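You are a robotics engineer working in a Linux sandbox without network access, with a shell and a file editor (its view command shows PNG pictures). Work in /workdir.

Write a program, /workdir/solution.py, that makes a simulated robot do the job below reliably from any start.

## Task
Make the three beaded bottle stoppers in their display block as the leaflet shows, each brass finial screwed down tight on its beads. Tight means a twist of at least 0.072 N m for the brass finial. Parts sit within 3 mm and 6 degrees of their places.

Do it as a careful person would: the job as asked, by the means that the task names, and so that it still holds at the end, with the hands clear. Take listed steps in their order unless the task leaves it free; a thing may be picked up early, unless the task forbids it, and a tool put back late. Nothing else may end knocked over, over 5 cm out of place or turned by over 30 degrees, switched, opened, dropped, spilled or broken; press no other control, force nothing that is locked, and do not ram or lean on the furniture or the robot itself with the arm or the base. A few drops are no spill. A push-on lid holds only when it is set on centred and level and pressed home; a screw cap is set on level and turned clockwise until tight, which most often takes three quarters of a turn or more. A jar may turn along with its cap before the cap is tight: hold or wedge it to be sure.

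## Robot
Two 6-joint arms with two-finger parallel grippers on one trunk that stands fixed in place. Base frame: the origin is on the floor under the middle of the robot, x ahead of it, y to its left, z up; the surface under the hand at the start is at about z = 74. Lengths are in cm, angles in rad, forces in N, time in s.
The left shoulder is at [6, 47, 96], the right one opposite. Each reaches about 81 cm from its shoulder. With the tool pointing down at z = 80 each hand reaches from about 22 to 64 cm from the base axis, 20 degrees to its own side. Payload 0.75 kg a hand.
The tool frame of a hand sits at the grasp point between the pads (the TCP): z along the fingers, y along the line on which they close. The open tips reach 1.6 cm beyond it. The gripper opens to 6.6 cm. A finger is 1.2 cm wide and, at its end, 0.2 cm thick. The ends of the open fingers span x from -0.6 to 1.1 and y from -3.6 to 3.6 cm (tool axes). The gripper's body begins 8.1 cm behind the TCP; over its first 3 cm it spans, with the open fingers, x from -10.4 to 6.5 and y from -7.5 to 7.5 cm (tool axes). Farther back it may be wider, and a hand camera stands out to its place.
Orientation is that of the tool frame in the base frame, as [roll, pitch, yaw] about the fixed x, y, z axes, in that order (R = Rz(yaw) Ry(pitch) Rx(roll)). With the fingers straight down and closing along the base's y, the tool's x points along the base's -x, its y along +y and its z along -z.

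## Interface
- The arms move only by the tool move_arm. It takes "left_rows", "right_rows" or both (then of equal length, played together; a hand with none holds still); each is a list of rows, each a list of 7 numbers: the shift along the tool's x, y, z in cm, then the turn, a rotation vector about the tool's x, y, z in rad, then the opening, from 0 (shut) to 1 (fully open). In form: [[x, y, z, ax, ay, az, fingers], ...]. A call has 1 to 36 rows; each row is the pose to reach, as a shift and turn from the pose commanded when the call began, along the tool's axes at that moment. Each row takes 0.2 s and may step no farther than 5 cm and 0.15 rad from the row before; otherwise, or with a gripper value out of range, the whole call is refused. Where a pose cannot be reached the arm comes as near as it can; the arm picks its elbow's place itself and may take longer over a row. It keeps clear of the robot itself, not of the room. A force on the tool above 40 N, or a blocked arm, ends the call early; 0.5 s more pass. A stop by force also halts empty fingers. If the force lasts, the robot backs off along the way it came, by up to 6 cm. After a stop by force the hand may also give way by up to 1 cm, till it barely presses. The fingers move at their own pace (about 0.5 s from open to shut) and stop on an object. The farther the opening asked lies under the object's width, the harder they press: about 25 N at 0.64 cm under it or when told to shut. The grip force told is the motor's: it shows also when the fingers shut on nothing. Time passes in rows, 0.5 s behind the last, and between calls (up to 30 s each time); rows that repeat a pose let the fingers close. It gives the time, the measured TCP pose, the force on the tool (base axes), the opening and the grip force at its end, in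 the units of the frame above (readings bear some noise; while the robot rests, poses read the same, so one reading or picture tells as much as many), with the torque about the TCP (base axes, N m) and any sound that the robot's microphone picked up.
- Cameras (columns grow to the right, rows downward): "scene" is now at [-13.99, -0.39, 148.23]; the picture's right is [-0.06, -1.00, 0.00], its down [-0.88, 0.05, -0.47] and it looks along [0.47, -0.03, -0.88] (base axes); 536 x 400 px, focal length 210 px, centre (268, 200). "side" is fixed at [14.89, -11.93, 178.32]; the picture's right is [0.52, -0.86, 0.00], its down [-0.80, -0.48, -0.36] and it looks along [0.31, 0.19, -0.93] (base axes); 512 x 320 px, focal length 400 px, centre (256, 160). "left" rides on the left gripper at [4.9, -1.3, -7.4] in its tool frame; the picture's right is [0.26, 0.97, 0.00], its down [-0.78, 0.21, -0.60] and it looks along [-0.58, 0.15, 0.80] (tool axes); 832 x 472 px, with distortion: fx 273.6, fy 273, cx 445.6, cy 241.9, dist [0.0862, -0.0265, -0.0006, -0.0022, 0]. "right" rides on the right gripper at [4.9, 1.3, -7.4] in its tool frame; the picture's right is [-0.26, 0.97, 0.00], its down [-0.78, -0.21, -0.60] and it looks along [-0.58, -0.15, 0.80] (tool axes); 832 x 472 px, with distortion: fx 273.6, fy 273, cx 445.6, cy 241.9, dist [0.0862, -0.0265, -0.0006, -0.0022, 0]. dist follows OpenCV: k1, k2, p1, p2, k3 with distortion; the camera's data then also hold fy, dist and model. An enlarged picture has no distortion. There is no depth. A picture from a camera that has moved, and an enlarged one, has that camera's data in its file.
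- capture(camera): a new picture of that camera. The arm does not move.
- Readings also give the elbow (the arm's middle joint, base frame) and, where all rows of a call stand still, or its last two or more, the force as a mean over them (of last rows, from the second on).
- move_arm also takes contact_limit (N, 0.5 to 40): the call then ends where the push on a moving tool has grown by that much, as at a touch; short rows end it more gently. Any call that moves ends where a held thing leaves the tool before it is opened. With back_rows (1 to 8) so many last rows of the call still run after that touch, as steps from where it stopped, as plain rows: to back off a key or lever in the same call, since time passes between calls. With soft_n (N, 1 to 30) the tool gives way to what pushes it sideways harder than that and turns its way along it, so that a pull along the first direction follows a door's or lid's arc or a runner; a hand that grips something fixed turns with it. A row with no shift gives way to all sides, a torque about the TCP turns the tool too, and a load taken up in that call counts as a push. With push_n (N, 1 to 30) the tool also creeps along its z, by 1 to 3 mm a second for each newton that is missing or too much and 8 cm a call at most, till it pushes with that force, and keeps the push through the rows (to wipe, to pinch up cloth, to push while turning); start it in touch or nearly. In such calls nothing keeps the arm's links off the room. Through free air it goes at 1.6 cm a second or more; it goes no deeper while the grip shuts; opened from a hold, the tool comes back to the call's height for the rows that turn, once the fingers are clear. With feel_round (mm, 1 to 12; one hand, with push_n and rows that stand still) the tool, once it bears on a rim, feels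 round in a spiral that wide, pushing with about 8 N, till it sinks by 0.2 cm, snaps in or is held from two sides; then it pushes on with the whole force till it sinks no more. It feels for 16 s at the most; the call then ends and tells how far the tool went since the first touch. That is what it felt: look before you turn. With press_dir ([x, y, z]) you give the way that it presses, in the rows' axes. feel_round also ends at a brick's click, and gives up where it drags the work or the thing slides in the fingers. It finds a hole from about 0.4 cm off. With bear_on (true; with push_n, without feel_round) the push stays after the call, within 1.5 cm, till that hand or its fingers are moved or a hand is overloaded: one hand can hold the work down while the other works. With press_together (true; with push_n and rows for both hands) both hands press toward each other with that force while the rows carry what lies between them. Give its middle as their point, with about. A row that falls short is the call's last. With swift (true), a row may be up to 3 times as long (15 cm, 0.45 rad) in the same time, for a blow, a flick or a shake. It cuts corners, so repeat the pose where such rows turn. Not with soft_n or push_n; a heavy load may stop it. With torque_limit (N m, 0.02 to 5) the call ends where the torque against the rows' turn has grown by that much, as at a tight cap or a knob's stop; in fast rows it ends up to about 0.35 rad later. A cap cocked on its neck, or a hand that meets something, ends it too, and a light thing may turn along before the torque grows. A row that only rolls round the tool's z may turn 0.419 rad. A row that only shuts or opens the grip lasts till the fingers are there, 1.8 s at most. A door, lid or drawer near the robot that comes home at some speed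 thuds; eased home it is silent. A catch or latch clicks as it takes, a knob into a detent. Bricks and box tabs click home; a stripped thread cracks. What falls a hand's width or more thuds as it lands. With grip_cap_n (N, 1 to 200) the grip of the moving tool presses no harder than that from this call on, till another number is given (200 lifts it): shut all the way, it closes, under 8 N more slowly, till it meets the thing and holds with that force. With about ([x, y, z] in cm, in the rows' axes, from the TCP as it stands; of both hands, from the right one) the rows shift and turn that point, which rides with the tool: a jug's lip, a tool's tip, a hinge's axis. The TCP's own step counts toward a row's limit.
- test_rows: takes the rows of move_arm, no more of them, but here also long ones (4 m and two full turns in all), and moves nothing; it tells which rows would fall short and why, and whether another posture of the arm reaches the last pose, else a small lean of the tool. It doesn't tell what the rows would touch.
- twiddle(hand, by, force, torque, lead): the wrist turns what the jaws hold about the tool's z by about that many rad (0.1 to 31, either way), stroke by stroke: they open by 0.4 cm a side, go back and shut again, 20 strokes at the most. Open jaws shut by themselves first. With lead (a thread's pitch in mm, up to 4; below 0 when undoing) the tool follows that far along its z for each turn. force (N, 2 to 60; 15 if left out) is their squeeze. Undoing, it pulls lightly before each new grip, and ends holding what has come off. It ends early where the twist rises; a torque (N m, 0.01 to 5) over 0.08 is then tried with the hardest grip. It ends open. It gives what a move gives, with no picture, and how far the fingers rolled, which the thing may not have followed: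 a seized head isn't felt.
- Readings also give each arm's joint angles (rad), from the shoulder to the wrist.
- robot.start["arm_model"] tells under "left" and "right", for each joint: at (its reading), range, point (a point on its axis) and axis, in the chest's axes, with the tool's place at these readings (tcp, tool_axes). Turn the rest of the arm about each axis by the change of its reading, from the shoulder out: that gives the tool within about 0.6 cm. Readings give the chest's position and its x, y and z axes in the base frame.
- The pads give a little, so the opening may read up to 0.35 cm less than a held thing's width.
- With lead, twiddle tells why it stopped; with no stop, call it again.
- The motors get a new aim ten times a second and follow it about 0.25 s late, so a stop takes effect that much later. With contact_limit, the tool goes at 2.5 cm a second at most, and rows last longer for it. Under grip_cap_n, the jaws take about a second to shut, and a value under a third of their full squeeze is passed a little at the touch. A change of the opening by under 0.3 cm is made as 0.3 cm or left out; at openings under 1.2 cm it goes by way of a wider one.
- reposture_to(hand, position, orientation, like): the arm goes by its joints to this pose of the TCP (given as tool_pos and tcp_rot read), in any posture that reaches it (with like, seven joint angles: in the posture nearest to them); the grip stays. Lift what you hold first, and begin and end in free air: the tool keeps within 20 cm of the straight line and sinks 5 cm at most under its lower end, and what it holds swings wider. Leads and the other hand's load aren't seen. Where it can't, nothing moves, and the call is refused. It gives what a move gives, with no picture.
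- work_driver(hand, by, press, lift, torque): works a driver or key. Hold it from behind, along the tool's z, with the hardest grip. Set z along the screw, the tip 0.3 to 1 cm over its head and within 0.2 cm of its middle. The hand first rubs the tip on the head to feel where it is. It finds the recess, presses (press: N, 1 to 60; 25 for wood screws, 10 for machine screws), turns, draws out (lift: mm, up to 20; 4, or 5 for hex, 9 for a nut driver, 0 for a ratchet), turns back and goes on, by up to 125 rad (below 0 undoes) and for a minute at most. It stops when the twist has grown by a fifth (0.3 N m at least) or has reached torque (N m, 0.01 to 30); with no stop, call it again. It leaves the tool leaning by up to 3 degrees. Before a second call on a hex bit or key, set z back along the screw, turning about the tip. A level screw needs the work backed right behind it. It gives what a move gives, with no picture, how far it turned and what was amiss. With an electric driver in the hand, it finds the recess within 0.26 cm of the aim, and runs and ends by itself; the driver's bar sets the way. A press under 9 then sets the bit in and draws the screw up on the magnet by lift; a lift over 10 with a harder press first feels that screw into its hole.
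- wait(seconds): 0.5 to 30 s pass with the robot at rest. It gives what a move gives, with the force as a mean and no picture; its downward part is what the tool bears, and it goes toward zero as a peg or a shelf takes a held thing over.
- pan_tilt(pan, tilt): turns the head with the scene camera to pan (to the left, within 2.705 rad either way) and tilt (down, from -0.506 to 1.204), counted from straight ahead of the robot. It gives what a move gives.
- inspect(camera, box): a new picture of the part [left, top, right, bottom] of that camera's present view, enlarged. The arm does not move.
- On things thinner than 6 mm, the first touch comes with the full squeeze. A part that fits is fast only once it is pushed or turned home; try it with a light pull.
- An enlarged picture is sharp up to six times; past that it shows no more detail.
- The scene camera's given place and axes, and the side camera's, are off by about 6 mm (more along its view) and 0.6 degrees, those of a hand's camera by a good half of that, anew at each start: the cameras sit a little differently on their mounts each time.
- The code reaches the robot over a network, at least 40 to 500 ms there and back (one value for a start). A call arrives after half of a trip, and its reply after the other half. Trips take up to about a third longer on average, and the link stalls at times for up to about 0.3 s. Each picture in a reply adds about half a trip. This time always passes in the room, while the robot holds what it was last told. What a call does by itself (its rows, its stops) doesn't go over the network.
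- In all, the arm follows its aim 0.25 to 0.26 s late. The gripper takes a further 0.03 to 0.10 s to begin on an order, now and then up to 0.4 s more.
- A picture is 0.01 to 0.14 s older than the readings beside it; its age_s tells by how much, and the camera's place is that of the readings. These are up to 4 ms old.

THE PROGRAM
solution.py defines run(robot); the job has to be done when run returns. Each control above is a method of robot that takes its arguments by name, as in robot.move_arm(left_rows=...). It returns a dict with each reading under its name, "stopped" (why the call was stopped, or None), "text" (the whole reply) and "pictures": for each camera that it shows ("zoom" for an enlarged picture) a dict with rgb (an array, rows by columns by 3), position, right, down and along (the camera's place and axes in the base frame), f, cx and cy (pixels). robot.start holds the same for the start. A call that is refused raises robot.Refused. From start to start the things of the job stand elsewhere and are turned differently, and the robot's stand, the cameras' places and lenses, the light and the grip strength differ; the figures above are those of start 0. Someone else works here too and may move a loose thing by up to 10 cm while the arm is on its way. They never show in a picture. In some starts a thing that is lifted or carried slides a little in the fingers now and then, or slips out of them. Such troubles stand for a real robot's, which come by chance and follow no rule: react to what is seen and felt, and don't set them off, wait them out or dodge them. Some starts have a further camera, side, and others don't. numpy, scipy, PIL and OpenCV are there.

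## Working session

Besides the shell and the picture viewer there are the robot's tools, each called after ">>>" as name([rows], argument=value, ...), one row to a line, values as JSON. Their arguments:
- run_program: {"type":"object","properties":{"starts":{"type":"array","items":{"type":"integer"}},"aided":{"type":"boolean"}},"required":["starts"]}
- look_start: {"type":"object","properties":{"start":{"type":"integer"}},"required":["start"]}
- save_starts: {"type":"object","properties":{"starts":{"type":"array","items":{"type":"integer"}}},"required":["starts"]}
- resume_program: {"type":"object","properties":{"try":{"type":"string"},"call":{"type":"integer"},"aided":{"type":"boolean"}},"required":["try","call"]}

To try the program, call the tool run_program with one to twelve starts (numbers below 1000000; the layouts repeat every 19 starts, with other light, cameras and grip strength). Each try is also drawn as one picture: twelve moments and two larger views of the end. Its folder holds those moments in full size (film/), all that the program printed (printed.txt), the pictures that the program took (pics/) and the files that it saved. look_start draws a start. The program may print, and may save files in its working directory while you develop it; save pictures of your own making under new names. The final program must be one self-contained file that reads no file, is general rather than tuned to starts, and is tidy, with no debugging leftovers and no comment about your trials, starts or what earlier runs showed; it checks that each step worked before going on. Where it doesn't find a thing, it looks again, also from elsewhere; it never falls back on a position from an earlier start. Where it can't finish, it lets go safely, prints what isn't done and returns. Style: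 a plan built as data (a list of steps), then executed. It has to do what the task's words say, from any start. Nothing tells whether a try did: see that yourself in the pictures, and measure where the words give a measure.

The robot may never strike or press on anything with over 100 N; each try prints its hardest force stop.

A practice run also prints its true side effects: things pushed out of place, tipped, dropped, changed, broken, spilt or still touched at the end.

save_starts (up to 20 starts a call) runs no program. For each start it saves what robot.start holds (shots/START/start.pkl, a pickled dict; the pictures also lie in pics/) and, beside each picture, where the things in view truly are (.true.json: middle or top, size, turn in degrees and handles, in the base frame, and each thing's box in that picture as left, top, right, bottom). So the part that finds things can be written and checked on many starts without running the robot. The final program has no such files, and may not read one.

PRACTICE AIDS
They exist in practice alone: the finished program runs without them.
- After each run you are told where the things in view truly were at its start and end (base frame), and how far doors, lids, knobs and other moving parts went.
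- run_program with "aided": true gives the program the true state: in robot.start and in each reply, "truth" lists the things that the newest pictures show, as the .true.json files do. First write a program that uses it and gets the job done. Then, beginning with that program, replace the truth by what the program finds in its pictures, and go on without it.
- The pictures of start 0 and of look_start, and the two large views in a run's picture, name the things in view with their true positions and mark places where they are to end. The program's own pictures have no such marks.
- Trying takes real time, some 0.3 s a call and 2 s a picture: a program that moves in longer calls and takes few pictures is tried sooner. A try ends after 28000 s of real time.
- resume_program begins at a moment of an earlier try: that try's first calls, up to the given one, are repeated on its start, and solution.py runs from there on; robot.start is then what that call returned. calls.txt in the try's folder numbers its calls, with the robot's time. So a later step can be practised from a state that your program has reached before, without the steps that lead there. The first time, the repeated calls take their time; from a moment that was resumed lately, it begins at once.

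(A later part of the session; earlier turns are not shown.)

```bash
cd /workdir/src; cat e_room.py; sed -n 1,200p c_shapes.py
```

```text
# ---------------------------------------------------------------- collisions

def finger_balls():
    """Balls (x, y, z, radius) that fill the finger on the tool's +y side."""
    balls = []
    for z in (1.48, 1.1, 0.7, 0.2, -0.5, -1.4, -2.5, -3.8, -5.2, -6.8):
        share = min((1.6 - z) / 6.3, 1)
        radius = 0.1 + 1.35 * share
        balls += [(x, radius, z, radius)
                  for x in np.linspace(-0.3 - 2.9 * share + radius, 0.7 + 2.3 * share - radius, 4)]
    return np.array(balls)


FINGER_BALLS = finger_balls()
HAND_BALLS = np.array([(x, y, -9.0, 1.9) for x in (-1.2, 1.2) for y in np.linspace(-6.4, 6.4, 7)]
                      + [(x, y, z, 1.7) for x, z in ((5.2, -8.4), (3.4, -9.6)) for y in (-1.3, 1.3)]
                      + [(x, y, z, 2.5) for x, z in ((-4.5, -12.5), (-7.4, -12.0), (-9.7, -11.9)) for y in (-1.5, 1.5)]
                      + [(0, 0, z, 4.2) for z in (-13, -16.5, -20)])


class Obstacles:
    """Things as prisms with rounded sides, and the balls of an arm that stands by."""

    def __init__(self, things, balls):
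        prisms = [(pose.place(body.middle), pose.R, body.half - [body.rounding, body.rounding, 0], body.rounding,
                   shape.padding) for shape, pose in things for body in shape.bodies]
        prisms += [(ball[:3], np.eye(3), np.zeros(3), 0, ball[3] + 1.5) for ball in balls]
        self.middles, self.axes, self.halves, self.roundings, self.paddings = map(np.array, zip(*prisms))
        self.halves = np.maximum(self.halves, 0)

    def distances(self, points, which=slice(None)):
        over = abs((points - self.middles[which, None]) @ self.axes[which]) - self.halves[which, None]
        beside = (np.hypot(np.maximum(over[..., 0], 0), np.maximum(over[..., 1], 0))
                  + np.minimum(np.maximum(over[..., 0], over[..., 1]), 0) - self.roundings[which, None])
        return (np.hypot(np.maximum(beside, 0), np.maximum(over[..., 2], 0))
                + np.minimum(np.maximum(beside, over[..., 2]), 0) - self.paddings[which, None])

    def gaps(self, balls, enough=2.5):
        """The free room round each of these balls, up to enough."""
        anchors = balls[::12, :3]
        spans = norm(balls[:, None, :3] - anchors)
        near = self.distances(anchors).min(1) < np.max(spans.min(1) + balls[:, 3]) + enough
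        return np.minimum(self.distances(balls[:, :3], near).min(0, initial=np.inf) - balls[:, 3], enough)


# ---------------------------------------------------------------------- arms

class Arm:
    """An arm and its hand, driven in true joint angles."""

    STRIDE = np.array([3.0, 0.11, 0.16])

    def __init__(self, robot, hand, readings):
        self.robot, self.hand, self.readings = robot, hand, readings
        self.side = 1 if hand == "left" else -1
        self.kinematics = Kinematics(robot.start["arm_model"][hand], np.array(robot.start["chest position"]))
        self.lens = View(robot.start["pictures"][hand], hand)
        self.mount = self.told.inverse() @ self.lens.told
        self.aimed, self.target, self.width = self.told, self.joints, FULL_OPEN
        self.trim, self.load, self.shunned = np.zeros(6), None, []

    def reading(self, name):
        return self.readings[f"{self.hand}_{name}"]

    @property
    def told(self):
        return Pose(np.array(self.reading("tool_pos")), Rotation.from_euler("xyz", self.reading("tcp_rot")).as_matrix())

    @property
    def read_joints(self):
        """The joint readings, made finer by those of the tool."""
        rough = self.kinematics.joints_of(self.reading("joint angles"))
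        fine = self.kinematics.solve(self.told, rough, -1.0)
        return rough if fine is None or norm(fine - rough) > 0.2 else fine

    @property
    def joints(self):
        return self.read_joints + self.kinematics.bend(self.read_joints)

    @property
    def pose(self):
        return self.kinematics.tool(self.joints)

    @property
    def opening(self):
        return self.reading("opening")

    def call(self, name, **arguments):
        try:
            reply = getattr(self.robot, name)(**arguments)
        except self.robot.Refused as refusal:
            raise Trouble(f"{name} was refused: {refusal}") from None
        self.readings.update({key: value for key, value in reply.items() if key != "pictures"})
        return reply

    def balls(self, q, opening, load=None):
        """Balls that hold the arm at these joint angles, with a part (shape, pose in the hand) if given."""
        elbow, wrist, tool = self.kinematics.links(q)
        finger = FINGER_BALLS + [0, opening / 2, 0, 0]
        hand = [finger, finger * [1, -1, 1, 1], HAND_BALLS]
        if load:
            hand.append(np.c_[load[1].place(load[0].balls[:, :3]), load[0].balls[:, 3]])
        hand = np.concatenate(hand)
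        links = np.r_[np.linspace(wrist, elbow, 7)[1:], np.linspace(elbow, self.kinematics.shoulder, 5)[1:]]
        return np.r_[np.c_[tool.place(hand[:, :3]), hand[:, 3]], np.c_[links, np.full(len(links), 4.5)]]

    def solve(self, pose, near=None):
        q = self.kinematics.solve(pose, self.target if near is None else near, 0.0)
        if q is None:
            raise Trouble(f"the {self.hand} hand can't reach {pose.p.round(1)}")
        return q

    def sweep(self, start, end):
        """Joint angles along a straight line in the joints, a row apart."""
        dense = np.linspace(start, end, 25)
        tools = self.kinematics.tool(dense)
        turns = norm(np.diff(tools.R, axis=0).reshape(-1, 9)) / np.sqrt(2)
        steps = np.c_[norm(np.diff(tools.p, axis=0)), turns, abs(np.diff(dense, axis=0)).max(1)]
        rows = np.r_[0, np.cumsum((steps / self.STRIDE).max(1) + 1e-9)]
        marks = np.linspace(0, rows[-1], int(rows[-1]) + 2)[1:]
        return [start + (end - start) * share for share in np.interp(marks, rows, np.linspace(0, 1, 25))]

    def trace(self, poses):
        """Joint angles that follow these poses from the present target on."""
        path = [self.target]
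        for pose in poses:
            q = self.solve(pose, path[-1])
            if abs(q - path[-1]).max() > 1.2:
                raise Trouble(f"the {self.hand} wrist would flip")
            path.append(q)
        return path[1:]

    def follow(self, path, free=True):
        """Play joint angles as rows. In free air, what is left of the way teaches the trim."""
        last, aims = self.read_joints, []
        for q in path:
            q = self.kinematics.reading_for(q)
            aims.append(self.kinematics.tool(q + self.kinematics.lead(q, q - last) + self.trim))
            last = q
        self.play(aims + aims[-1:])
        self.target = path[-1]
        if free and abs(last - self.read_joints).max() < 0.1:
            self.trim = np.clip(self.trim + 0.35 * (last - self.read_joints), -0.04, 0.04)

    def play(self, aims):
        poses = [self.aimed]
        for pose in aims:
            gap = poses[-1].gap_to(pose)
            count = int(max(norm(gap[:3]) / 0.145, norm(gap[3:]) / 4.8)) + 1
            poses += [poses[-1].toward(pose, (n + 1) / count) for n in range(count)]
        for first in range(1, len(poses), 20):
            batch = poses[first:first + 20]
            rows = [np.r_[self.aimed.local(pose.p), spin_of(self.aimed.R.T @ pose.R), self.width / FULL_OPEN].tolist()
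                    for pose in batch]
            stopped = self.call("move_arm", **{f"{self.hand}_rows": rows}, **EXTRA)["stopped"]
            self.aimed = batch[-1]
            if stopped:
                self.aimed, self.target = self.told, self.joints
                raise Trouble(f"the {self.hand} arm stopped: {stopped}")

    def reposture(self, q):
        """Let the robot go to these joint angles by itself, which also sets its aim afresh."""
        reading = self.kinematics.reading_for(q)
        pose, like = self.kinematics.tool(reading), np.insert(reading * self.kinematics.signs, 2, 0)
        stopped = self.call("reposture_to", hand=self.hand, position=pose.p.tolist(), like=like.tolist(),
                            orientation=Rotation.from_matrix(pose.R).as_euler("xyz").tolist())["stopped"]
        self.aimed, self.target = (self.told, self.joints) if stopped else (pose, q)

    def line(self, *stations, pace=1.0, free=True):
        """Go straight through these poses, so many cm a row."""
        poses = [self.kinematics.tool(self.target)]
        for station in stations:
            gap = poses[-1].gap_to(station)
            count = int(max(norm(gap[:3]) / 0.1, norm(gap[3:]) / pace)) + 1
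            poses += [poses[-1].toward(station, (n + 1) / count) for n in range(count)]
        self.follow(self.trace(poses[1:]), free)

    def settle(self, pose, point=np.zeros(3), tries=3):
        """Go on until the readings put that point of the tool where the pose has it, or nearly."""
        for _ in range(tries):
            if norm((self.pose.place(point) - pose.place(point)) * [1, 1, 0.7]) < 0.11:
                return
            self.line(pose)
        if norm(self.pose.place(point) - pose.place(point)) > 0.7:
            self.shunned.append(self.target)
            raise Trouble(f"the {self.hand} hand does not get to its place")

    def grip(self, width):
        self.width = min(width, FULL_OPEN)
        self.play([self.aimed])

    def camera_at(self, q):
        reading = self.kinematics.reading_for(q)
        return self.kinematics.true_camera(reading, self.kinematics.tool(reading) @ self.mount)

    def look(self, points=None):
        """A picture from the hand's camera, enlarged to the given points."""
        if points is None:
            view = View(self.call("capture", camera=self.hand)["pictures"][self.hand], self.hand)
        else:
            self.lens.pose, size = self.camera_at(self.joints), self.lens.size
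            pixels = self.lens.project(points)
            half = size * np.clip(np.max(np.ptp(pixels, axis=0) / size), 1 / 6, 1) / 2
            middle = np.clip((pixels.min(0) + pixels.max(0)) / 2, half, size - half)
            box = np.rint(np.r_[middle - half, middle + half]).astype(int).tolist()
            view = View(self.call("inspect", camera=self.hand, box=box)["pictures"]["zoom"], self.hand)
        view.joints = self.read_joints
        view.pose = self.kinematics.true_camera(view.joints, view.told)
        view.fingers = fingers_of(view.pose.inverse() @ self.pose, self.opening)
        return view
EXTRA = {}  #DEV


# -------------------------------------------------------------------- shapes

def lathe(profile, sides=32):
    """Corners of a body turned about z from a list of (radius, height)."""
    return np.array([radius * level(turn) + height * UP
                     for radius, height in profile for turn in np.arange(sides) * 2 * np.pi / sides])


def arc(radius, middle, first, last, steps):
    """Profile of a ball between two latitudes."""
    return [(radius * np.cos(a), middle + radius * np.sin(a)) for a in np.linspace(first, last, steps)]


def corners_of(*spans):
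    return np.array(list(itertools.product(*spans)), float)


def circle(radius, centre, facing=None):
    """Edge samples of a circle on a face, or round a wall when no facing is given."""
    return np.array([[centre + radius * out, np.cross(UP, out) * radius * np.pi / 16] + 2 * [
        out if facing is None else facing] for out in lathe([(1, 0)])])


class Body:
    """A convex body: the planes of its faces, and edge samples as (point, run, normal, other normal)."""

    def __init__(self, corners, pitch=0.16):
        hull, edges = ConvexHull(corners), []
        for face, neighbours in enumerate(hull.neighbors):
            for k, other in enumerate(neighbours):
                normals = hull.equations[[face, other], :3]
                if other > face and normals[0] @ normals[1] < 0.9999:
                    start, end = corners[np.delete(hull.simplices[face], k)]
                    count = int(np.ceil(norm(end - start) / pitch))
                    run = (end - start) / count
                    edges += [[start + run * (n + 0.5), run, *normals] for n in range(count)]
        self.corners, self.edges = corners, np.array(edges)
        self.planes = np.unique(hull.equations.round(4), axis=0)
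        self.middle, self.half = (corners.max(0) + corners.min(0)) / 2, np.ptp(corners, axis=0) / 2
        self.radius = norm(corners - self.middle).max()
        widest = norm((corners - self.middle)[:, :2]).max()
        self.rounding = widest if widest < 1.2 * self.half[:2].min() else 0

    def hides(self, eye, points, swell):
        """Which of the points lie behind the body, once that is grown by the swell."""
        rays = points - eye
        near = norm(np.cross(unit(rays), self.middle - eye)) < self.radius + swell
        rates = rays[near] @ self.planes[:, :3].T
        times = (swell - self.planes @ np.r_[eye, 1]) / np.where(rates == 0, 1e-9, rates)
        near[near] = np.where(rates < 0, times, 0).max(1, initial=0) < np.where(rates < 0, 1, times).min(1, initial=1)
        return near


class Shape:
    """A thing made of convex bodies, with the lines that show on it.

    A part also has the attitudes in which it rests, the height of its seat over the block, and its grip:
    the width, the height on the part, and how far beyond the TCP that height is held.
    """

    def __init__(self, name, bodies, lines=(), padding=0.2, attitudes=(), seat=0.0, width=0.0, hold=0.0, depth=0.95,
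                 reversible=True):
        self.name, self.bodies, self.padding, self.attitudes, self.seat = name, bodies, padding, attitudes, seat
        self.width, self.hold, self.depth, self.reversible = width, hold, depth, reversible
        self.edges = np.concatenate([body.edges for body in bodies] + list(lines))
        fold = np.sum(self.edges[:, 2] * self.edges[:, 3], axis=1)
        self.sharp = (fold < np.cos(32 * DEG)) | (fold > 0.99999)
        self.corners = np.concatenate([body.corners for body in bodies])
        self.bottom, self.top = self.corners[:, 2].min(), self.corners[:, 2].max()
        self.radius = norm(self.corners).max()
        self.balls = np.array([(0, 0, body.middle[2] + z * max(body.half[2] - body.half[0], 0), body.half[0])
                               for body in bodies for z in (-1, 0, 1)])

    def standing(self, place, axes, ground):
        """The pose in which it rests on the ground with those axes."""
        return Pose(np.r_[place[:2], ground - (self.corners @ axes[2]).min()], axes)


def bore(radius):
    return [circle(radius, 0.9 * end * UP, end * UP) for end in (-1, 1)]


def rounded_box(half, radius):
    corner = np.unique(abs(lathe(arc(radius, 0, 0, np.pi / 2, 4), 12)).round(6), axis=0)
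    return np.concatenate([(corner + half - radius) * signs for signs in corners_of(*[(-1, 1)] * 3)])


def leaning(tilt, step, whole=360):
    """Axes whose z is tilted by so many degrees, toward headings a step apart."""
    return [about(2, heading * DEG) @ about(1, tilt * DEG) for heading in range(0, whole, step)]


CUBE = Shape("cube", [Body(rounded_box(np.array([0.925, 0.925, 0.895]), 0.1))], bore(0.29),
             attitudes=leaning(0, 15, 90) + leaning(90, 15, 180), seat=2.3, width=1.85)
ROUND = Shape("round", [Body(lathe(arc(1.146, 0, -0.9, 0.9, 9)))], bore(0.345),
              attitudes=leaning(0, 360) + leaning(55, 24) + leaning(75, 24) + leaning(90, 20, 180), seat=4.1, width=2.3)
BARREL = Shape("barrel", [Body(lathe([(0.755, 0.9 * end), (0.865, 0.785 * end), (0.865, 0.54 * end), (0.81, 0.45 * end)]))
                          for end in (-1, 1)] + [Body(lathe([(0.81, -0.45), (0.865, -0.36), (0.865, 0.36), (0.81, 0.45)]))],
               bore(0.34), attitudes=leaning(0, 360) + leaning(90, 18, 180), seat=5.9, width=1.73)
FINIAL = Shape("finial", [Body(lathe([(0.81, -0.85), (0.81, 0.15)] + [(r, 0.15 + 0.77 * z) for r, z in arc(0.795, 0, 0.2, 1.45, 6)]))],
               [circle(0.81, 0.15 * UP)], attitudes=leaning(0, 360) + leaning(90, 18) + leaning(180, 360), seat=7.65, width=1.6, depth=1.08, reversible=False)
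STEM = Shape("stem", [Body(lathe([(1.5, -1.9), (1.5, -0.7)], 6)), Body(lathe([(0.19, -0.7), (0.19, 5.33)], 16)),
                      Body(lathe([(0.55, -5.34), (0.81, -4.94), (0.88, -1.9)]))]
             + [Body(lathe([(0.94, z - 0.14), (0.94, z + 0.14)])) for z in (-3.0, -3.7, -4.4)],
             attitudes=leaning(88, 12), seat=2.1, width=3.0, hold=-1.35, depth=0.7, reversible=False)
COLLAR, ROD = Shape("collar", STEM.bodies[:1]), Shape("rod", STEM.bodies[1:2])
HOLES = np.outer([7, 0, -7], EY)
BLOCK = Shape("block", [Body(corners_of((-3.16, 3.16), (-10.98, 10.98), (-3.55, 0)), 0.4),
                        Body(corners_of((-3.95, 3.95), (-11.5, 11.5), (-4.2, -3.55)), 0.4)],
              [circle(1.025, hole, UP) for hole in HOLES])
BOARD = Shape("board", [Body(corners_of((-16, 16), (-40, 40), (-1.2, -0.2)), 1.0),
                        Body(corners_of((-15.6, 15.6), (-39.6, 39.6), (-0.2, 0)), 1.0)], padding=0)
TABLE = Shape("table", [Body(corners_of((-45, 45), (-150, 150), (-9, 0)), 99)], padding=0)
LEAFLET = Shape("leaflet", [Body(corners_of((0, 0.2), (-21, 21), (0.25, 30.25)), 1.0)], padding=0.4)
REST = Shape("rest", [Body(corners_of((0, 1.3), (-1.2, 1.2), (-4.6, 3.2)), 9)], padding=0)
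FINGERS = [Shape("finger", [
    Body(np.r_[corners_of((-0.3, 0.7), (0, 0.2 * side), (1.6,)), corners_of((-2.8, 2.0), (0, 2.7 * side), (-4.8,))], 9),
    Body(np.r_[corners_of((0, 2.75), (0, 2.9 * side), (-6, -4.2)), corners_of((-2, 2.3), (0, 2.9 * side), (-8,))], 9)])
    for side in (-1, 1)]


def fingers_of(tool, opening):
    return [(finger, tool @ Pose(EY * side * opening / 2)) for finger, side in zip(FINGERS, (-1, 1))]


def hidden(points, camera, things, swell):
    """Which of the points any of the things hides from a camera at that pose."""
    behind = np.zeros(len(points), bool)
    for shape, pose in things:
        eye, local = pose.local(camera.p), pose.local(points)
        for body in shape.bodies:
            behind |= body.hides(eye, local, swell)
    return behind


def outline(things, view, screens=(), count=120):
    """Evenly spread samples of the things' edges that show: points, pixels and normals in the picture."""
    edges = []
    for shape, pose in things:
        ahead = np.einsum("nsj,nj->ns", shape.edges[:, 2:], unit(pose.local(view.pose.p) - shape.edges[:, 0]))
        rim = ahead.prod(1) < 0
        edge = shape.edges[rim | (shape.sharp & (ahead.min(1) > 0.1))]
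        edges.append(np.stack([pose.place(edge[:, 0]), edge[:, 1] @ pose.R.T], 1))
    points, runs = np.concatenate(edges).transpose(1, 0, 2)
    runs = view.project(points + runs / 2) - view.project(points - runs / 2)
    lengths = np.cumsum(norm(runs) * view.shows(points, 3))
    picks = np.searchsorted(lengths, (np.arange(count) + 0.5) / count * lengths[-1])
    picks = picks[view.shows(points[picks], 3)]
    picks = picks[~hidden(points[picks], view.pose, things, -0.02)]
    picks = picks[~hidden(points[picks], view.pose, screens, 0.08)]
    return points[picks], view.project(points[picks]), unit(runs[picks, ::-1] * [1, -1])
```

```bash
cd /workdir/runs; ls | tr '\n' ' ' | cut -c1-2500; echo; grep -l " M " */log.txt; cd /workdir/src; cat x4.py x6.py x7.py | cut -c1-260
```

```text
002_start3 003_start0 004_start3 005_start10 005_start3 005_start4 006_start3 007_start3 008_start3 009_start3 010_start3 011_start3 012_start3 013_start3 014_start3 015_start3 016_start3 017_start3 018_start3 019_start3 020_start3 021_start0 021_start5 022_start19 022_start20 022_start26 022_start28 022_start31 022_start36 023_start38 023_start42 024_start42 025_start42 026_start42 027_start42 028_start42 029_start42 030_start42 031_start42 032_start42 033_start42 034_start42 035_start42 036_start57 036_start58 036_start59 036_start61 036_start66 036_start69 037_start57 037_start58 037_start66 038_start57 038_start58 038_start60 038_start63 038_start64 038_start65 038_start66 038_start72 038_start74 

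024_start42/log.txt
025_start42/log.txt
026_start42/log.txt
027_start42/log.txt
028_start42/log.txt
029_start42/log.txt
030_start42/log.txt
031_start42/log.txt
032_start42/log.txt
033_start42/log.txt
034_start42/log.txt
RESUME = '/workdir/runs/023_start42/ck/07.pkl'
class Meter:
    def __init__(s, job, hole): s.job, s.hole, s.rel, s.tot, s.sy, s.stot = job, hole, None, 0, None, 0
    def __call__(s, *tag):
        p = s.job.cell.block.place(HOLES[s.hole]); T = SPY.last['truth']; arm = s.job.turner.swing.arm
        f, st = (min([t for t in T if n in t['name']], key=lambda t: norm(np.array(t['centre']) - p)) for n in ('finial', 'stem'))
        b = [t['centre'] for t in T if 'block' in t['name']]
        rel = f['yaw'] - st['yaw']
        if s.rel is not None: s.tot -= wrap(rel - s.rel, 360); s.stot -= wrap(st['yaw'] - s.sy, 360)
        s.rel, s.sy = rel, st['yaw']
        note('M', *tag, 'net', s.tot, 'stem', s.stot, 'tilt', st['tilt'], f['centre'], b, 'open', arm.opening, arm.reading('finger_force'), 'F', arm.reading('force'), 'Tz', arm.reading('wrist_torque')[2])
def wstroke(t, m, angle, wedge, limit=None, hold=True):
    sw = t.swing; sw.go(angle / 2)
    if hold: t.take_hold()
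    sw.go(sw.angle, wedge, free=False)
    if limit: EXTRA['torque_limit'] = limit
    try: sw.go(-angle / 2, wedge, free=False)
    except Trouble: sw.angle = wrap(heading_of(sw.arm.pose.R[:, 1]) - heading_of(sw.tool.R[:, 1]))
    EXTRA.pop('torque_limit', 0)
    m('end', round(wedge[0] / DEG), wedge[1])
    sw.go(sw.angle, free=False); sw.arm.grip(FINIAL.width + JAW_PLAY)
def fine(t, m, wedge, way=1, hold=True):
    sw = t.swing; sw.go(22.5 * DEG * way)
    if hold: t.take_hold()
    sw.go(sw.angle, wedge, free=False); m('  a')
    for a in np.arange(17.5, -23, -5):
        sw.go(a * DEG * way, wedge, free=False); m('  s', round(np.array(sw.arm.reading('wrist_torque')) @ sw.arm.told.axis, 3))
    sw.go(sw.angle, free=False); sw.arm.grip(FINIAL.width + JAW_PLAY)
def EXPERIMENT(job):
    t = job.turner; t.come_to(1); m = Meter(job, 1); m('start')
    t.widths[FINIAL] = 1.48
    fine(t, m, (0, 0), 1, False); fine(t, m, (0, 0), -1, False)
    for _ in range(3): fine(t, m, (0, 1.0), -1)
    for _ in range(14): fine(t, m, (0, 1.05))
    for _ in range(5): fine(t, m, (0, 1.05), -1)
RESUME = '/workdir/runs/023_start42/ck/06.pkl'
STOP=7

def run(robot):
    global SPY
    SPY = Spy(robot)
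    cell = Cell(robot, []); rng = np.random.default_rng(int(abs(robot.start['left_tool_pos'][0] * 100))); out = []
    for arm in cell.arms: arm.reposture(arm.joints)
    t0 = _tm.time()
    for n in range(900):
        arm = cell.arms[n % 2]; K = arm.kinematics
        while True:
            pose = Pose(np.array([rng.uniform(16, 42), arm.side * rng.uniform(-15, 68), rng.choice([rng.uniform(75, 82), rng.uniform(75, 105)])]), aim(rng.uniform(-np.pi, np.pi), rng.uniform(-35, 76) * DEG))
            q = K.solve(pose, EASY_JOINTS)
            if q is not None and abs(q[4]) > 0.2: break
        path = np.linspace(arm.target, q, 31)[1:]
        if np.any(np.sign(path[:, 4]) != np.sign(arm.target[4])): continue
        rows = [np.r_[arm.aimed.local(p.p), spin_of(arm.aimed.R.T @ p.R), 0.5].tolist() for p in map(K.tool, path)]
        try: r = robot.test_rows(**{arm.hand + '_rows': rows})
        except robot.Refused as e: r = dict(text='REFUSED ' + str(e))
        out.append((arm.hand, path, r['text']))
        if n < 12: note(n, pose.p, {k: v for k, v in r.items() if k != 'pictures'})
        if _tm.time() - t0 > 420: break
    _pk.dump(out, open('tests.pkl', 'wb'))
```

```bash
cd /workdir/runs; for r in 033_start42 034_start42; do echo $r; grep " M " $r/log.txt | awk '{printf "%s:%s/%s/", $4,$6,$8; for(i=1;i<=NF;i++) if($i=="T") printf "%s ", $(i+1); if($4=="o") print ""}' | cut -c1-260 | head -22; done; ls 034_start42; tail -15 034_start42/printed.txt | cut -c1-300
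```

```text
033_start42
start:0/0/-0.020 a:0.0/0.0/0.001 s:0.0/0.0/-0.011 s:0.0/0.0/-0.020 s:0.0/0.0/0.021 s:0.0/0.0/0.011 s:0.0/0.0/0.000 s:0.0/0.0/-0.009 s:0.0/0.0/-0.039 s:0.0/0.0/0.020 o:0.0/0.0/0.010 
a:0.0/0.0/0.011 s:0.0/0.0/-0.029 s:0.0/0.0/-0.019 s:0.0/0.0/0.019 s:0.0/0.0/0.000 s:0.0/0.0/-0.011 s:0.0/0.0/-0.001 s:0.0/0.0/0.009 s:0.0/0.0/0.039 o:0.0/0.0/0.029 
a:0.0/0.0/0.002 s:-7.0/0.0/0.010 s:-15.0/0.0/0.039 s:-22.0/0.0/0.020 s:-29.0/0.0/0.020 s:-37.0/0.0/0.031 s:-45.0/0.0/-0.019 s:-52.0/0.0/0.050 s:-60.0/0.0/0.011 o:-60.0/0.0/-0.009 
a:-60.0/0.0/-0.001 s:-52.0/0.0/-0.059 s:-44.0/0.0/-0.039 s:-37.0/0.0/-0.063 s:-29.0/0.0/0.002 s:-22.0/0.0/-0.002 s:-14.0/0.0/-0.078 s:-7.0/0.0/-0.068 s:1.0/0.0/-0.088 o:1.0/0.0/-0.021 
a:1.0/0.0/-0.002 s:8.0/0.0/-0.090 s:16.0/0.0/-0.039 s:23.0/0.0/-0.049 s:31.0/0.0/-0.081 s:38.0/0.0/-0.051 s:46.0/0.0/-0.070 s:53.0/0.0/-0.030 s:60.0/0.0/-0.120 o:61.0/0.0/-0.021 
a:61.0/0.0/0.022 s:61.0/0.0/0.001 s:64.0/0.0/-0.118 s:71.0/0.0/-0.058 s:79.0/0.0/-0.090 s:86.0/0.0/-0.100 s:93.0/0.0/-0.110 s:100.0/0.0/-0.121 s:108.0/0.0/-0.160 o:108.0/0.0/-0.010 
a:107.0/0.0/0.019 s:108.0/0.0/0.041 s:109.0/0.0/-0.109 s:116.0/0.0/-0.079 s:124.0/0.0/-0.110 s:131.0/0.0/-0.098 s:138.0/0.0/-0.111 s:145.0/0.0/-0.111 s:153.0/0.0/-0.111 o:153.0/0.0/0.009 
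a:153.0/0.0/-0.010 s:153.0/0.0/0.002 s:153.0/0.0/-0.101 s:158.0/0.0/-0.191 s:165.0/0.0/-0.200 s:172.0/0.0/-0.239 s:178.0/0.0/-0.270 s:186.0/0.0/-0.259 s:193.0/0.0/-0.271 o:193.0/0.0/0.001 
a:192.0/0.0/0.050 s:193.0/0.0/-0.109 s:197.0/0.0/-0.138 s:205.0/0.0/-0.130 s:212.0/0.0/-0.142 s:219.0/0.0/-0.170 s:226.0/0.0/-0.180 s:233.0/0.0/-0.181 s:241.0/0.0/-0.179 o:241.0/0.0/0.019 
a:241.0/0.0/0.009 s:241.0/0.0/-0.011 s:242.0/0.0/-0.191 s:249.0/0.0/-0.171 s:256.0/0.0/-0.211 s:262.0/0.0/-0.171 s:270.0/0.0/-0.159 s:277.0/0.0/-0.149 s:284.0/0.0/-0.151 o:284.0/0.0/-0.039 
a:284.0/0.0/0.021 s:285.0/0.0/-0.021 s:285.0/0.0/-0.199 s:285.0/0.0/-0.239 s:285.0/0.0/-0.200 s:286.0/0.0/-0.149 s:286.0/0.0/-0.042 s:286.0/0.0/0.038 s:286.0/0.0/-0.179 o:286.0/0.0/0.019 
a:286.0/0.0/0.041 s:285.0/0.0/0.028 s:286.0/0.0/-0.150 s:292.0/0.0/-0.250 s:292.0/0.0/-0.280 s:292.0/0.0/-0.201 s:292.0/0.0/-0.121 s:292.0/0.0/-0.051 s:292.0/0.0/-0.001 o:292.0/0.0/0.009 
a:292.0/0.0/0.020 s:292.0/0.0/-0.010 s:292.0/0.0/0.041 s:292.0/0.0/0.018 s:292.0/0.0/-0.091 s:292.0/0.0/-0.232 s:292.0/0.0/-0.100 s:292.0/0.0/-0.160 s:292.0/0.0/0.070 o:292.0/0.0/0.009 
a:292.0/0.0/0.081 s:292.0/0.0/0.000 s:292.0/0.0/-0.078 s:292.0/0.0/-0.260 s:292.0/0.0/-0.289 s:292.0/0.0/-0.198 s:292.0/0.0/-0.110 s:292.0/0.0/-0.031 s:292.0/0.0/-0.021 o:292.0/0.0/0.009 
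a:292.0/0.0/0.020 s:292.0/0.0/-0.041 s:292.0/0.0/-0.052 s:292.0/0.0/-0.262 s:292.0/0.0/-0.279 s:292.0/0.0/-0.182 s:292.0/0.0/-0.152 s:292.0/0.0/-0.052 s:292.0/0.0/-0.043 o:292.0/0.0/-0.011 
a:291.0/0.0/-0.021 s:292.0/-1.0/0.287 s:291.0/-1.0/0.218 s:291.0/-1.0/0.118 s:291.0/-1.0/0.090 s:291.0/-1.0/-0.001 s:290.0/-1.0/0.128 s:290.0/-1.0/0.278 s:286.0/-1.0/0.093 o:286.0/-1.0/-0.000 
a:286.0/-1.0/-0.059 s:286.0/-1.0/0.208 s:285.0/-1.0/0.269 s:285.0/-1.0/0.177 s:285.0/-1.0/0.141 s:285.0/-1.0/0.018 s:285.0/-1.0/-0.020 s:285.0/-1.0/0.228 s:285.0/-1.0/0.268 o:285.0/-1.0/0.009 
a:285.0/-1.0/0.042 s:285.0/-1.0/0.190 s:285.0/-1.0/0.069 s:285.0/-1.0/0.050 s:285.0/-1.0/0.090 s:284.0/-1.0/0.311 s:284.0/-1.0/0.230 s:284.0/-1.0/0.151 s:284.0/-1.0/0.168 o:284.0/-1.0/0.009 
034_start42
start:0/0/-0.020 a:1.0/0.0/-0.039 s:8.0/0.0/-0.049 s:16.0/0.0/-0.049 s:23.0/0.0/-0.069 s:31.0/0.0/-0.060 s:38.0/0.0/-0.074 s:45.0/0.0/-0.119 s:51.0/1.0/-0.081 s:60.0/0.0/-0.093 o:60.0/0.0/-0.010 
a:60.0/0.0/-0.070 s:61.0/0.0/0.049 s:65.0/0.0/-0.069 s:72.0/0.0/-0.108 s:79.0/0.0/-0.121 s:86.0/0.0/-0.118 s:93.0/1.0/-0.099 s:100.0/1.0/-0.157 s:107.0/1.0/-0.098 o:108.0/0.0/0.021 
a:108.0/0.0/0.009 s:108.0/0.0/-0.069 s:109.0/0.0/-0.169 s:115.0/0.0/-0.158 s:121.0/1.0/-0.159 s:127.0/1.0/-0.178 s:134.0/1.0/-0.168 s:141.0/1.0/-0.178 s:147.0/1.0/-0.191 o:148.0/0.0/0.010 
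a:148.0/0.0/-0.031 s:148.0/0.0/0.143 s:143.0/0.0/0.197 s:136.0/0.0/0.158 s:128.0/0.0/0.171 s:121.0/0.0/0.143 s:113.0/0.0/0.148 s:106.0/0.0/0.141 s:98.0/0.0/0.090 o:98.0/0.0/0.009 
a:98.0/0.0/-0.009 s:98.0/0.0/0.080 s:93.0/0.0/0.103 s:85.0/0.0/0.080 s:78.0/0.0/0.090 s:70.0/0.0/0.099 s:63.0/0.0/0.050 s:55.0/0.0/0.083 s:48.0/0.0/0.050 o:48.0/0.0/0.020 
a:48.0/0.0/-0.041 s:40.0/0.0/0.069 s:33.0/0.0/0.099 s:26.0/0.0/0.019 s:18.0/0.0/0.011 s:11.0/0.0/0.021 s:3.0/0.0/0.033 s:-4.0/0.0/0.070 s:-11.0/0.0/0.041 o:-12.0/0.0/-0.019 
a:-12.0/0.0/0.037 s:-19.0/0.0/0.049 s:-27.0/0.0/-0.000 s:-34.0/0.0/0.009 s:-42.0/0.0/-0.031 s:-49.0/0.0/0.019 s:-57.0/0.0/0.012 s:-64.0/0.0/0.048 s:-72.0/0.0/0.031 o:-72.0/0.0/0.008 
a:-73.0/0.0/-0.021 s:-66.0/0.0/-0.029 s:-58.0/0.0/-0.009 s:-51.0/0.0/0.011 s:-43.0/0.0/-0.039 s:-36.0/0.0/-0.018 s:-29.0/0.0/-0.018 s:-21.0/0.0/0.022 s:-14.0/0.0/-0.017 o:-14.0/0.0/0.000 
a:-14.0/0.0/-0.000 s:-6.0/0.0/-0.008 s:1.0/0.0/-0.029 s:9.0/0.0/-0.057 s:16.0/0.0/-0.048 s:24.0/0.0/-0.068 s:31.0/0.0/-0.048 s:39.0/0.0/-0.078 s:46.0/0.0/-0.128 o:46.0/0.0/0.000 
a:46.0/0.0/0.031 s:53.0/0.0/-0.073 s:60.0/0.0/-0.040 s:68.0/0.0/-0.059 s:75.0/0.0/-0.090 s:82.0/0.0/-0.110 s:90.0/0.0/-0.130 s:97.0/0.0/-0.141 s:105.0/0.0/-0.153 o:105.0/0.0/0.021 
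a:105.0/0.0/0.008 s:105.0/0.0/-0.099 s:108.0/0.0/-0.128 s:115.0/0.0/-0.168 s:121.0/0.0/-0.141 s:128.0/0.0/-0.147 s:135.0/0.0/-0.142 s:142.0/0.0/-0.197 s:148.0/0.0/-0.241 o:148.0/0.0/-0.009 
a:148.0/0.0/-0.030 s:148.0/0.0/-0.077 s:149.0/0.0/-0.181 s:155.0/0.0/-0.247 s:161.0/0.0/-0.242 s:169.0/0.0/-0.238 s:176.0/0.0/-0.249 s:179.0/0.0/-0.219 s:179.0/0.0/-0.188 o:179.0/0.0/0.008 
a:179.0/0.0/-0.021 s:179.0/0.0/0.090 s:179.0/0.0/0.072 s:178.0/0.0/0.172 s:175.0/0.0/0.220 s:168.0/0.0/0.231 s:160.0/0.0/0.181 s:153.0/0.0/0.189 s:145.0/0.0/0.128 o:145.0/0.0/-0.032 
a:145.0/0.0/-0.018 s:145.0/0.0/0.032 s:142.0/0.0/0.180 s:135.0/0.0/0.138 s:128.0/0.0/0.142 s:120.0/0.0/0.142 s:113.0/0.0/0.108 s:107.0/0.0/0.239 s:107.0/0.0/0.208 o:106.0/0.0/-0.021 
a:106.0/0.0/0.020 s:107.0/-1.0/0.170 s:107.0/-1.0/0.232 s:106.0/-1.0/0.202 s:106.0/-1.0/0.123 s:106.0/-1.0/0.062 s:106.0/-1.0/0.060 s:106.0/-1.0/0.171 s:105.0/-1.0/0.181 o:105.0/-1.0/0.001 
a:105.0/-1.0/0.000 s:103.0/-1.0/0.122 s:96.0/-1.0/0.113 s:88.0/-1.0/0.100 s:81.0/-1.0/0.128 s:74.0/-1.0/0.088 s:67.0/-1.0/0.129 s:58.0/0.0/0.108 s:51.0/0.0/0.069 o:51.0/-1.0/0.020 
a:51.0/0.0/0.039 s:54.0/0.0/-0.158 s:59.0/0.0/-0.181 s:63.0/0.0/-0.231 s:64.0/0.0/-0.218 s:64.0/0.0/-0.168 s:64.0/0.0/-0.077 s:64.0/0.0/-0.098 s:65.0/0.0/-0.117 o:65.0/-1.0/-0.009 
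a:65.0/0.0/0.010 s:65.0/0.0/-0.049 s:65.0/0.0/-0.098 s:65.0/0.0/-0.179 s:66.0/0.0/-0.198 s:66.0/0.0/-0.178 s:67.0/0.0/-0.118 s:67.0/0.0/-0.107 s:67.0/0.0/-0.117 o:68.0/-1.0/-0.009 
a:67.0/0.0/0.008 s:67.0/0.0/-0.081 s:67.0/0.0/-0.088 s:67.0/0.0/-0.188 s:68.0/0.0/-0.198 s:68.0/0.0/-0.208 s:69.0/0.0/-0.127 s:69.0/0.0/-0.118 s:69.0/0.0/-0.057 o:69.0/0.0/-0.009 
calls.txt
film
film.png
log.txt
pics
printed.txt
shots
solution.py
spy.pkl
```

```bash
cd /workdir/runs; for r in 024 025 026 027 028 029 030 031 032; do echo "## $r"; awk '/^def EXPERIMENT/,0' ${r}_start42/solution.py | tail -n +3 | cut -c1-220 | head -8; grep " M end" ${r}_start42/log.txt | awk '{printf "(%s,%s)%d/%d t%s  ", $5,$6,$8,$10,$12}' | cut -c1-900; echo; done
```

```text
## 024
    for w in (.3, .3, .5, .5, .5, .7, .7, .7, .7, .9, .9, .9, 1.1, 1.1, 1.1, 1.3, 1.3, 1.3):
        wstroke(t, m, 60 * DEG, w * EY, w)
    t.watch(1, [t.swing.arm, job.cell.other(t.swing.arm)])
(0.3,net)0/0 t[52.0,  (0.3,net)0/0 t[52.1,  (0.5,net)0/0 t[52.0,  (0.5,net)0/0 t[52.0,  (0.5,net)0/0 t[52.0,  (0.7,net)0/0 t[52.3,  (0.7,net)0/0 t[52.2,  (0.7,net)0/0 t[52.3,  (0.7,net)0/0 t[52.2,  (0.9,net)0/0 t[52.2,  (0.9,net)0/0 t[52.3,  (0.9,net)0/0 t[52.3,  (1.1,net)0/0 t[52.3,  (1.1,net)0/0 t[52.4,  (1.1,net)0/0 t[52.3,  (1.3,net)0/0 t[52.4,  (1.3,net)0/0 t[52.4,  (1.3,net)0/0 t[52.5,  

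## 025
    for cap, w in [(12, 2), (12, 2), (12, 4), (12, 4), (12, 6), (12, 6), (12, 8), (12, 8), (12, 10), (12, 10), (12, 10), (16, 10), (16, 10), (16, 10), (20, 10), (20, 10), (20, 12), (25, 12), (25, 12), (25, 12), (200, 12)
        EXTRA['grip_cap_n'] = cap
        wstroke(t, m, 45 * DEG, w * DEG, (cap, w))
    t.watch(1, [t.swing.arm, job.cell.other(t.swing.arm)])
((12,,2))3/33 t1  ((12,,2))10/69 t1  ((12,,4))18/103 t1  ((12,,4))21/145 t2  ((12,,6))24/187 t2  ((12,,6))32/219 t3  ((12,,8))37/236 t3  

## 026
    t.widths[FINIAL] = 1.48
    for cap, w in [(22, 3), (22, 3), (22, 5), (22, 5), (22, 7), (22, 7), (22, 9), (22, 9), (22, 9), (22, 11), (22, 11), (22, 11), (22, 11), (200, 11), (200, 11), (200, 11), (200, 13), (200, 13), (200, 13), (200, 15), (20
        EXTRA['grip_cap_n'] = cap
        wstroke(t, m, 45 * DEG, w * DEG, (cap, w))
    t.watch(1, [t.swing.arm, job.cell.other(t.swing.arm)])
((22,,3))20/22 t2  ((22,,3))22/60 t2  ((22,,5))38/86 t2  ((22,,5))41/126 t3  ((22,,7))47/164 t4  ((22,,7))51/202 t4  ((22,,9))94/207 t5  ((22,,9))94/248 t4  ((22,,9))94/296 t5  ((22,,11))94/302 t4  ((22,,11))129/301 t4  ((22,,11))177/303 t4  ((22,,11))207/319 t4  ((200,,11))207/364 t5  ((200,,11))238/378 t4  ((200,,11))238/423 t4  ((200,,13))238/437 t5  ((200,,13))275/433 t5  ((200,,13))320/434 t5  ((200,,15))321/470 t4  ((200,,15))322/513 t4  ((200,,15))321/556 t4  

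## 027
    t.widths[FINIAL] = 1.48
    wstroke(t, m, 45 * DEG, 0, .03, False)
    for w, l in [(0, .03), (.4, .03), (.4, .05), (2.0, .05), (2.0, .05), (2.0, .07), (2.0, .07), (2.0, .09), (2.0, .09), (2.0, .11), (2.0, .11), (2.3, .13), (2.3, .13), (2.3, .16), (2.3, .16), (2.6, .2), (2.6, .2), (2.6,
        wstroke(t, m, 45 * DEG, w, l)
    t.watch(1, [t.swing.arm, job.cell.other(t.swing.arm)])
((0,,0.03))0/0 ttilt  ((0,,0.03))0/0 ttilt  ((0.4,,0.03))0/0 ttilt  ((0.4,,0.05))0/0 ttilt  ((2.0,,0.05))0/0 ttilt  ((2.0,,0.05))0/0 ttilt  ((2.0,,0.07))0/0 ttilt  ((2.0,,0.07))0/0 ttilt  ((2.0,,0.09))0/0 ttilt  ((2.0,,0.09))0/0 ttilt  ((2.0,,0.11))0/0 ttilt  ((2.0,,0.11))0/0 ttilt  ((2.3,,0.13))0/0 ttilt  ((2.3,,0.13))0/0 ttilt  ((2.3,,0.16))0/0 ttilt  ((2.3,,0.16))0/0 ttilt  ((2.6,,0.2))0/0 ttilt  ((2.6,,0.2))0/0 ttilt  ((2.6,,0.25))0/0 ttilt  ((2.6,,0.3))0/0 ttilt  ((2.6,,0.1))0/0 ttilt  ((2.6,,0.13))0/0 ttilt  ((2.6,,0.16))0/0 ttilt  

## 028
    t.widths[FINIAL] = 1.48
    Z = np.array([0, 0, 1.]); H = t.swing.tool.R.T @ level(heading_of(t.swing.tool.axis))
    for w in [.6 * EY, -.6 * EY, 1 * Z, 1.3 * Z, 1.3 * Z, 1.6 * Z, 1.6 * Z, 1.6 * Z, 2 * Z, 2 * Z, 2 * Z, 2.4 * Z, 2.4 * Z, 2.4 * Z, 1 * H, 1 * H, 1.4 * H, 1.4 * H, 1.4 * H, 1.8 * H, 1.8 * H, 1.8 * H, 3 * Z, 3 * Z]:
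        wstroke(t, m, 45 * DEG, w)
    t.watch(1, [t.swing.arm, job.cell.other(t.swing.arm)])
((array([0.,,)0/0 tnet  ((array([-0.,,)0/0 tnet  ((array([0.,,0.,)0/0 tstem  ((array([0.,,)0/0 tnet  ((array([0.,,)0/0 tnet  ((array([0.,,)0/0 tnet  ((array([0.,,)0/0 tnet  

## 029
    t.widths[FINIAL] = 1.48
    for a, z in [(4, 0), (4, 0), (7, .4), (7, .4), (7, .4), (7, .7), (7, .7), (7, .7), (9, .2), (9, .2), (9, .2), (9, .5), (9, .5), (9, .5), (9, .8), (9, .8), (9, .8), (11, .2), (11, .2), (11, .2), (11, .5), (11, .5), (1
        wstroke(t, m, 45 * DEG, (a * DEG, z))
    t.watch(1, [t.swing.arm, job.cell.other(t.swing.arm)])
(4,0)29/9 t3  (4,0)42/39 t3  (7,0.4)83/42 t3  (7,0.4)107/61 t4  (7,0.4)106/105 t4  (7,0.7)151/106 t4  (7,0.7)151/149 t4  (7,0.7)195/151 t4  (9,0.2)195/190 t4  (9,0.2)227/206 t4  (9,0.2)227/249 t4  (9,0.5)269/254 t4  (9,0.5)270/294 t4  (9,0.5)313/299 t4  (9,0.8)314/339 t4  (9,0.8)314/379 t4  (9,0.8)321/421 t4  (11,0.2)321/465 t4  (11,0.2)321/510 t4  

## 030
    t.widths[FINIAL] = 1.48
    for _ in range(2): wstroke(t, m, -70 * DEG, (4 * DEG, 0))
    for _ in range(14): fine(t, m, (6.5 * DEG, 0.6))
(4,0)-66/-5 t3  (4,0)-132/-9 t3  

## 031
    t.widths[FINIAL] = 1.48
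    fine(t, m, (0, 0), 1, False); fine(t, m, (0, 0), -1, False)
    for _ in range(3): fine(t, m, (0, 1.0), -1)
    for _ in range(14): fine(t, m, (0, 1.05))
    for _ in range(5): fine(t, m, (0, 1.05), -1)

## 032
    tool = collar_tool(stem.pose.p, 0, 73)
    cell.travel(R, R.solve(tool.shifted(-4 * tool.axis), EASY_JOINTS), 4.2)
    view = job.scout.look_at([R], 1, stack[1].pose.p)[0]
    fit = Looker([view], stem.pose.p, 3).fit([(COLLAR, stem.pose), (CUBE, stack[1].pose)], stem.pose.p, spread([0.01, 0.01, 0.1], 0.15))
    shot(view, [(COLLAR, fit.motion @ stem.pose)], 'collar'); note('collar', fit.score, fit.motion.place(stem.pose.p) - stem.pose.p)
    seen = fit.motion.place(stem.pose.p); tool = tool.shifted(seen - stem.pose.p)
    R.line(tool.shifted(-2 * tool.axis), tool); R.settle(tool); R.grip(0); note('collar grip', R.opening)
    grips = [(p.shape, R.pose.inverse() @ p.pose.shifted(seen - stem.pose.p)) for p in stack]
```

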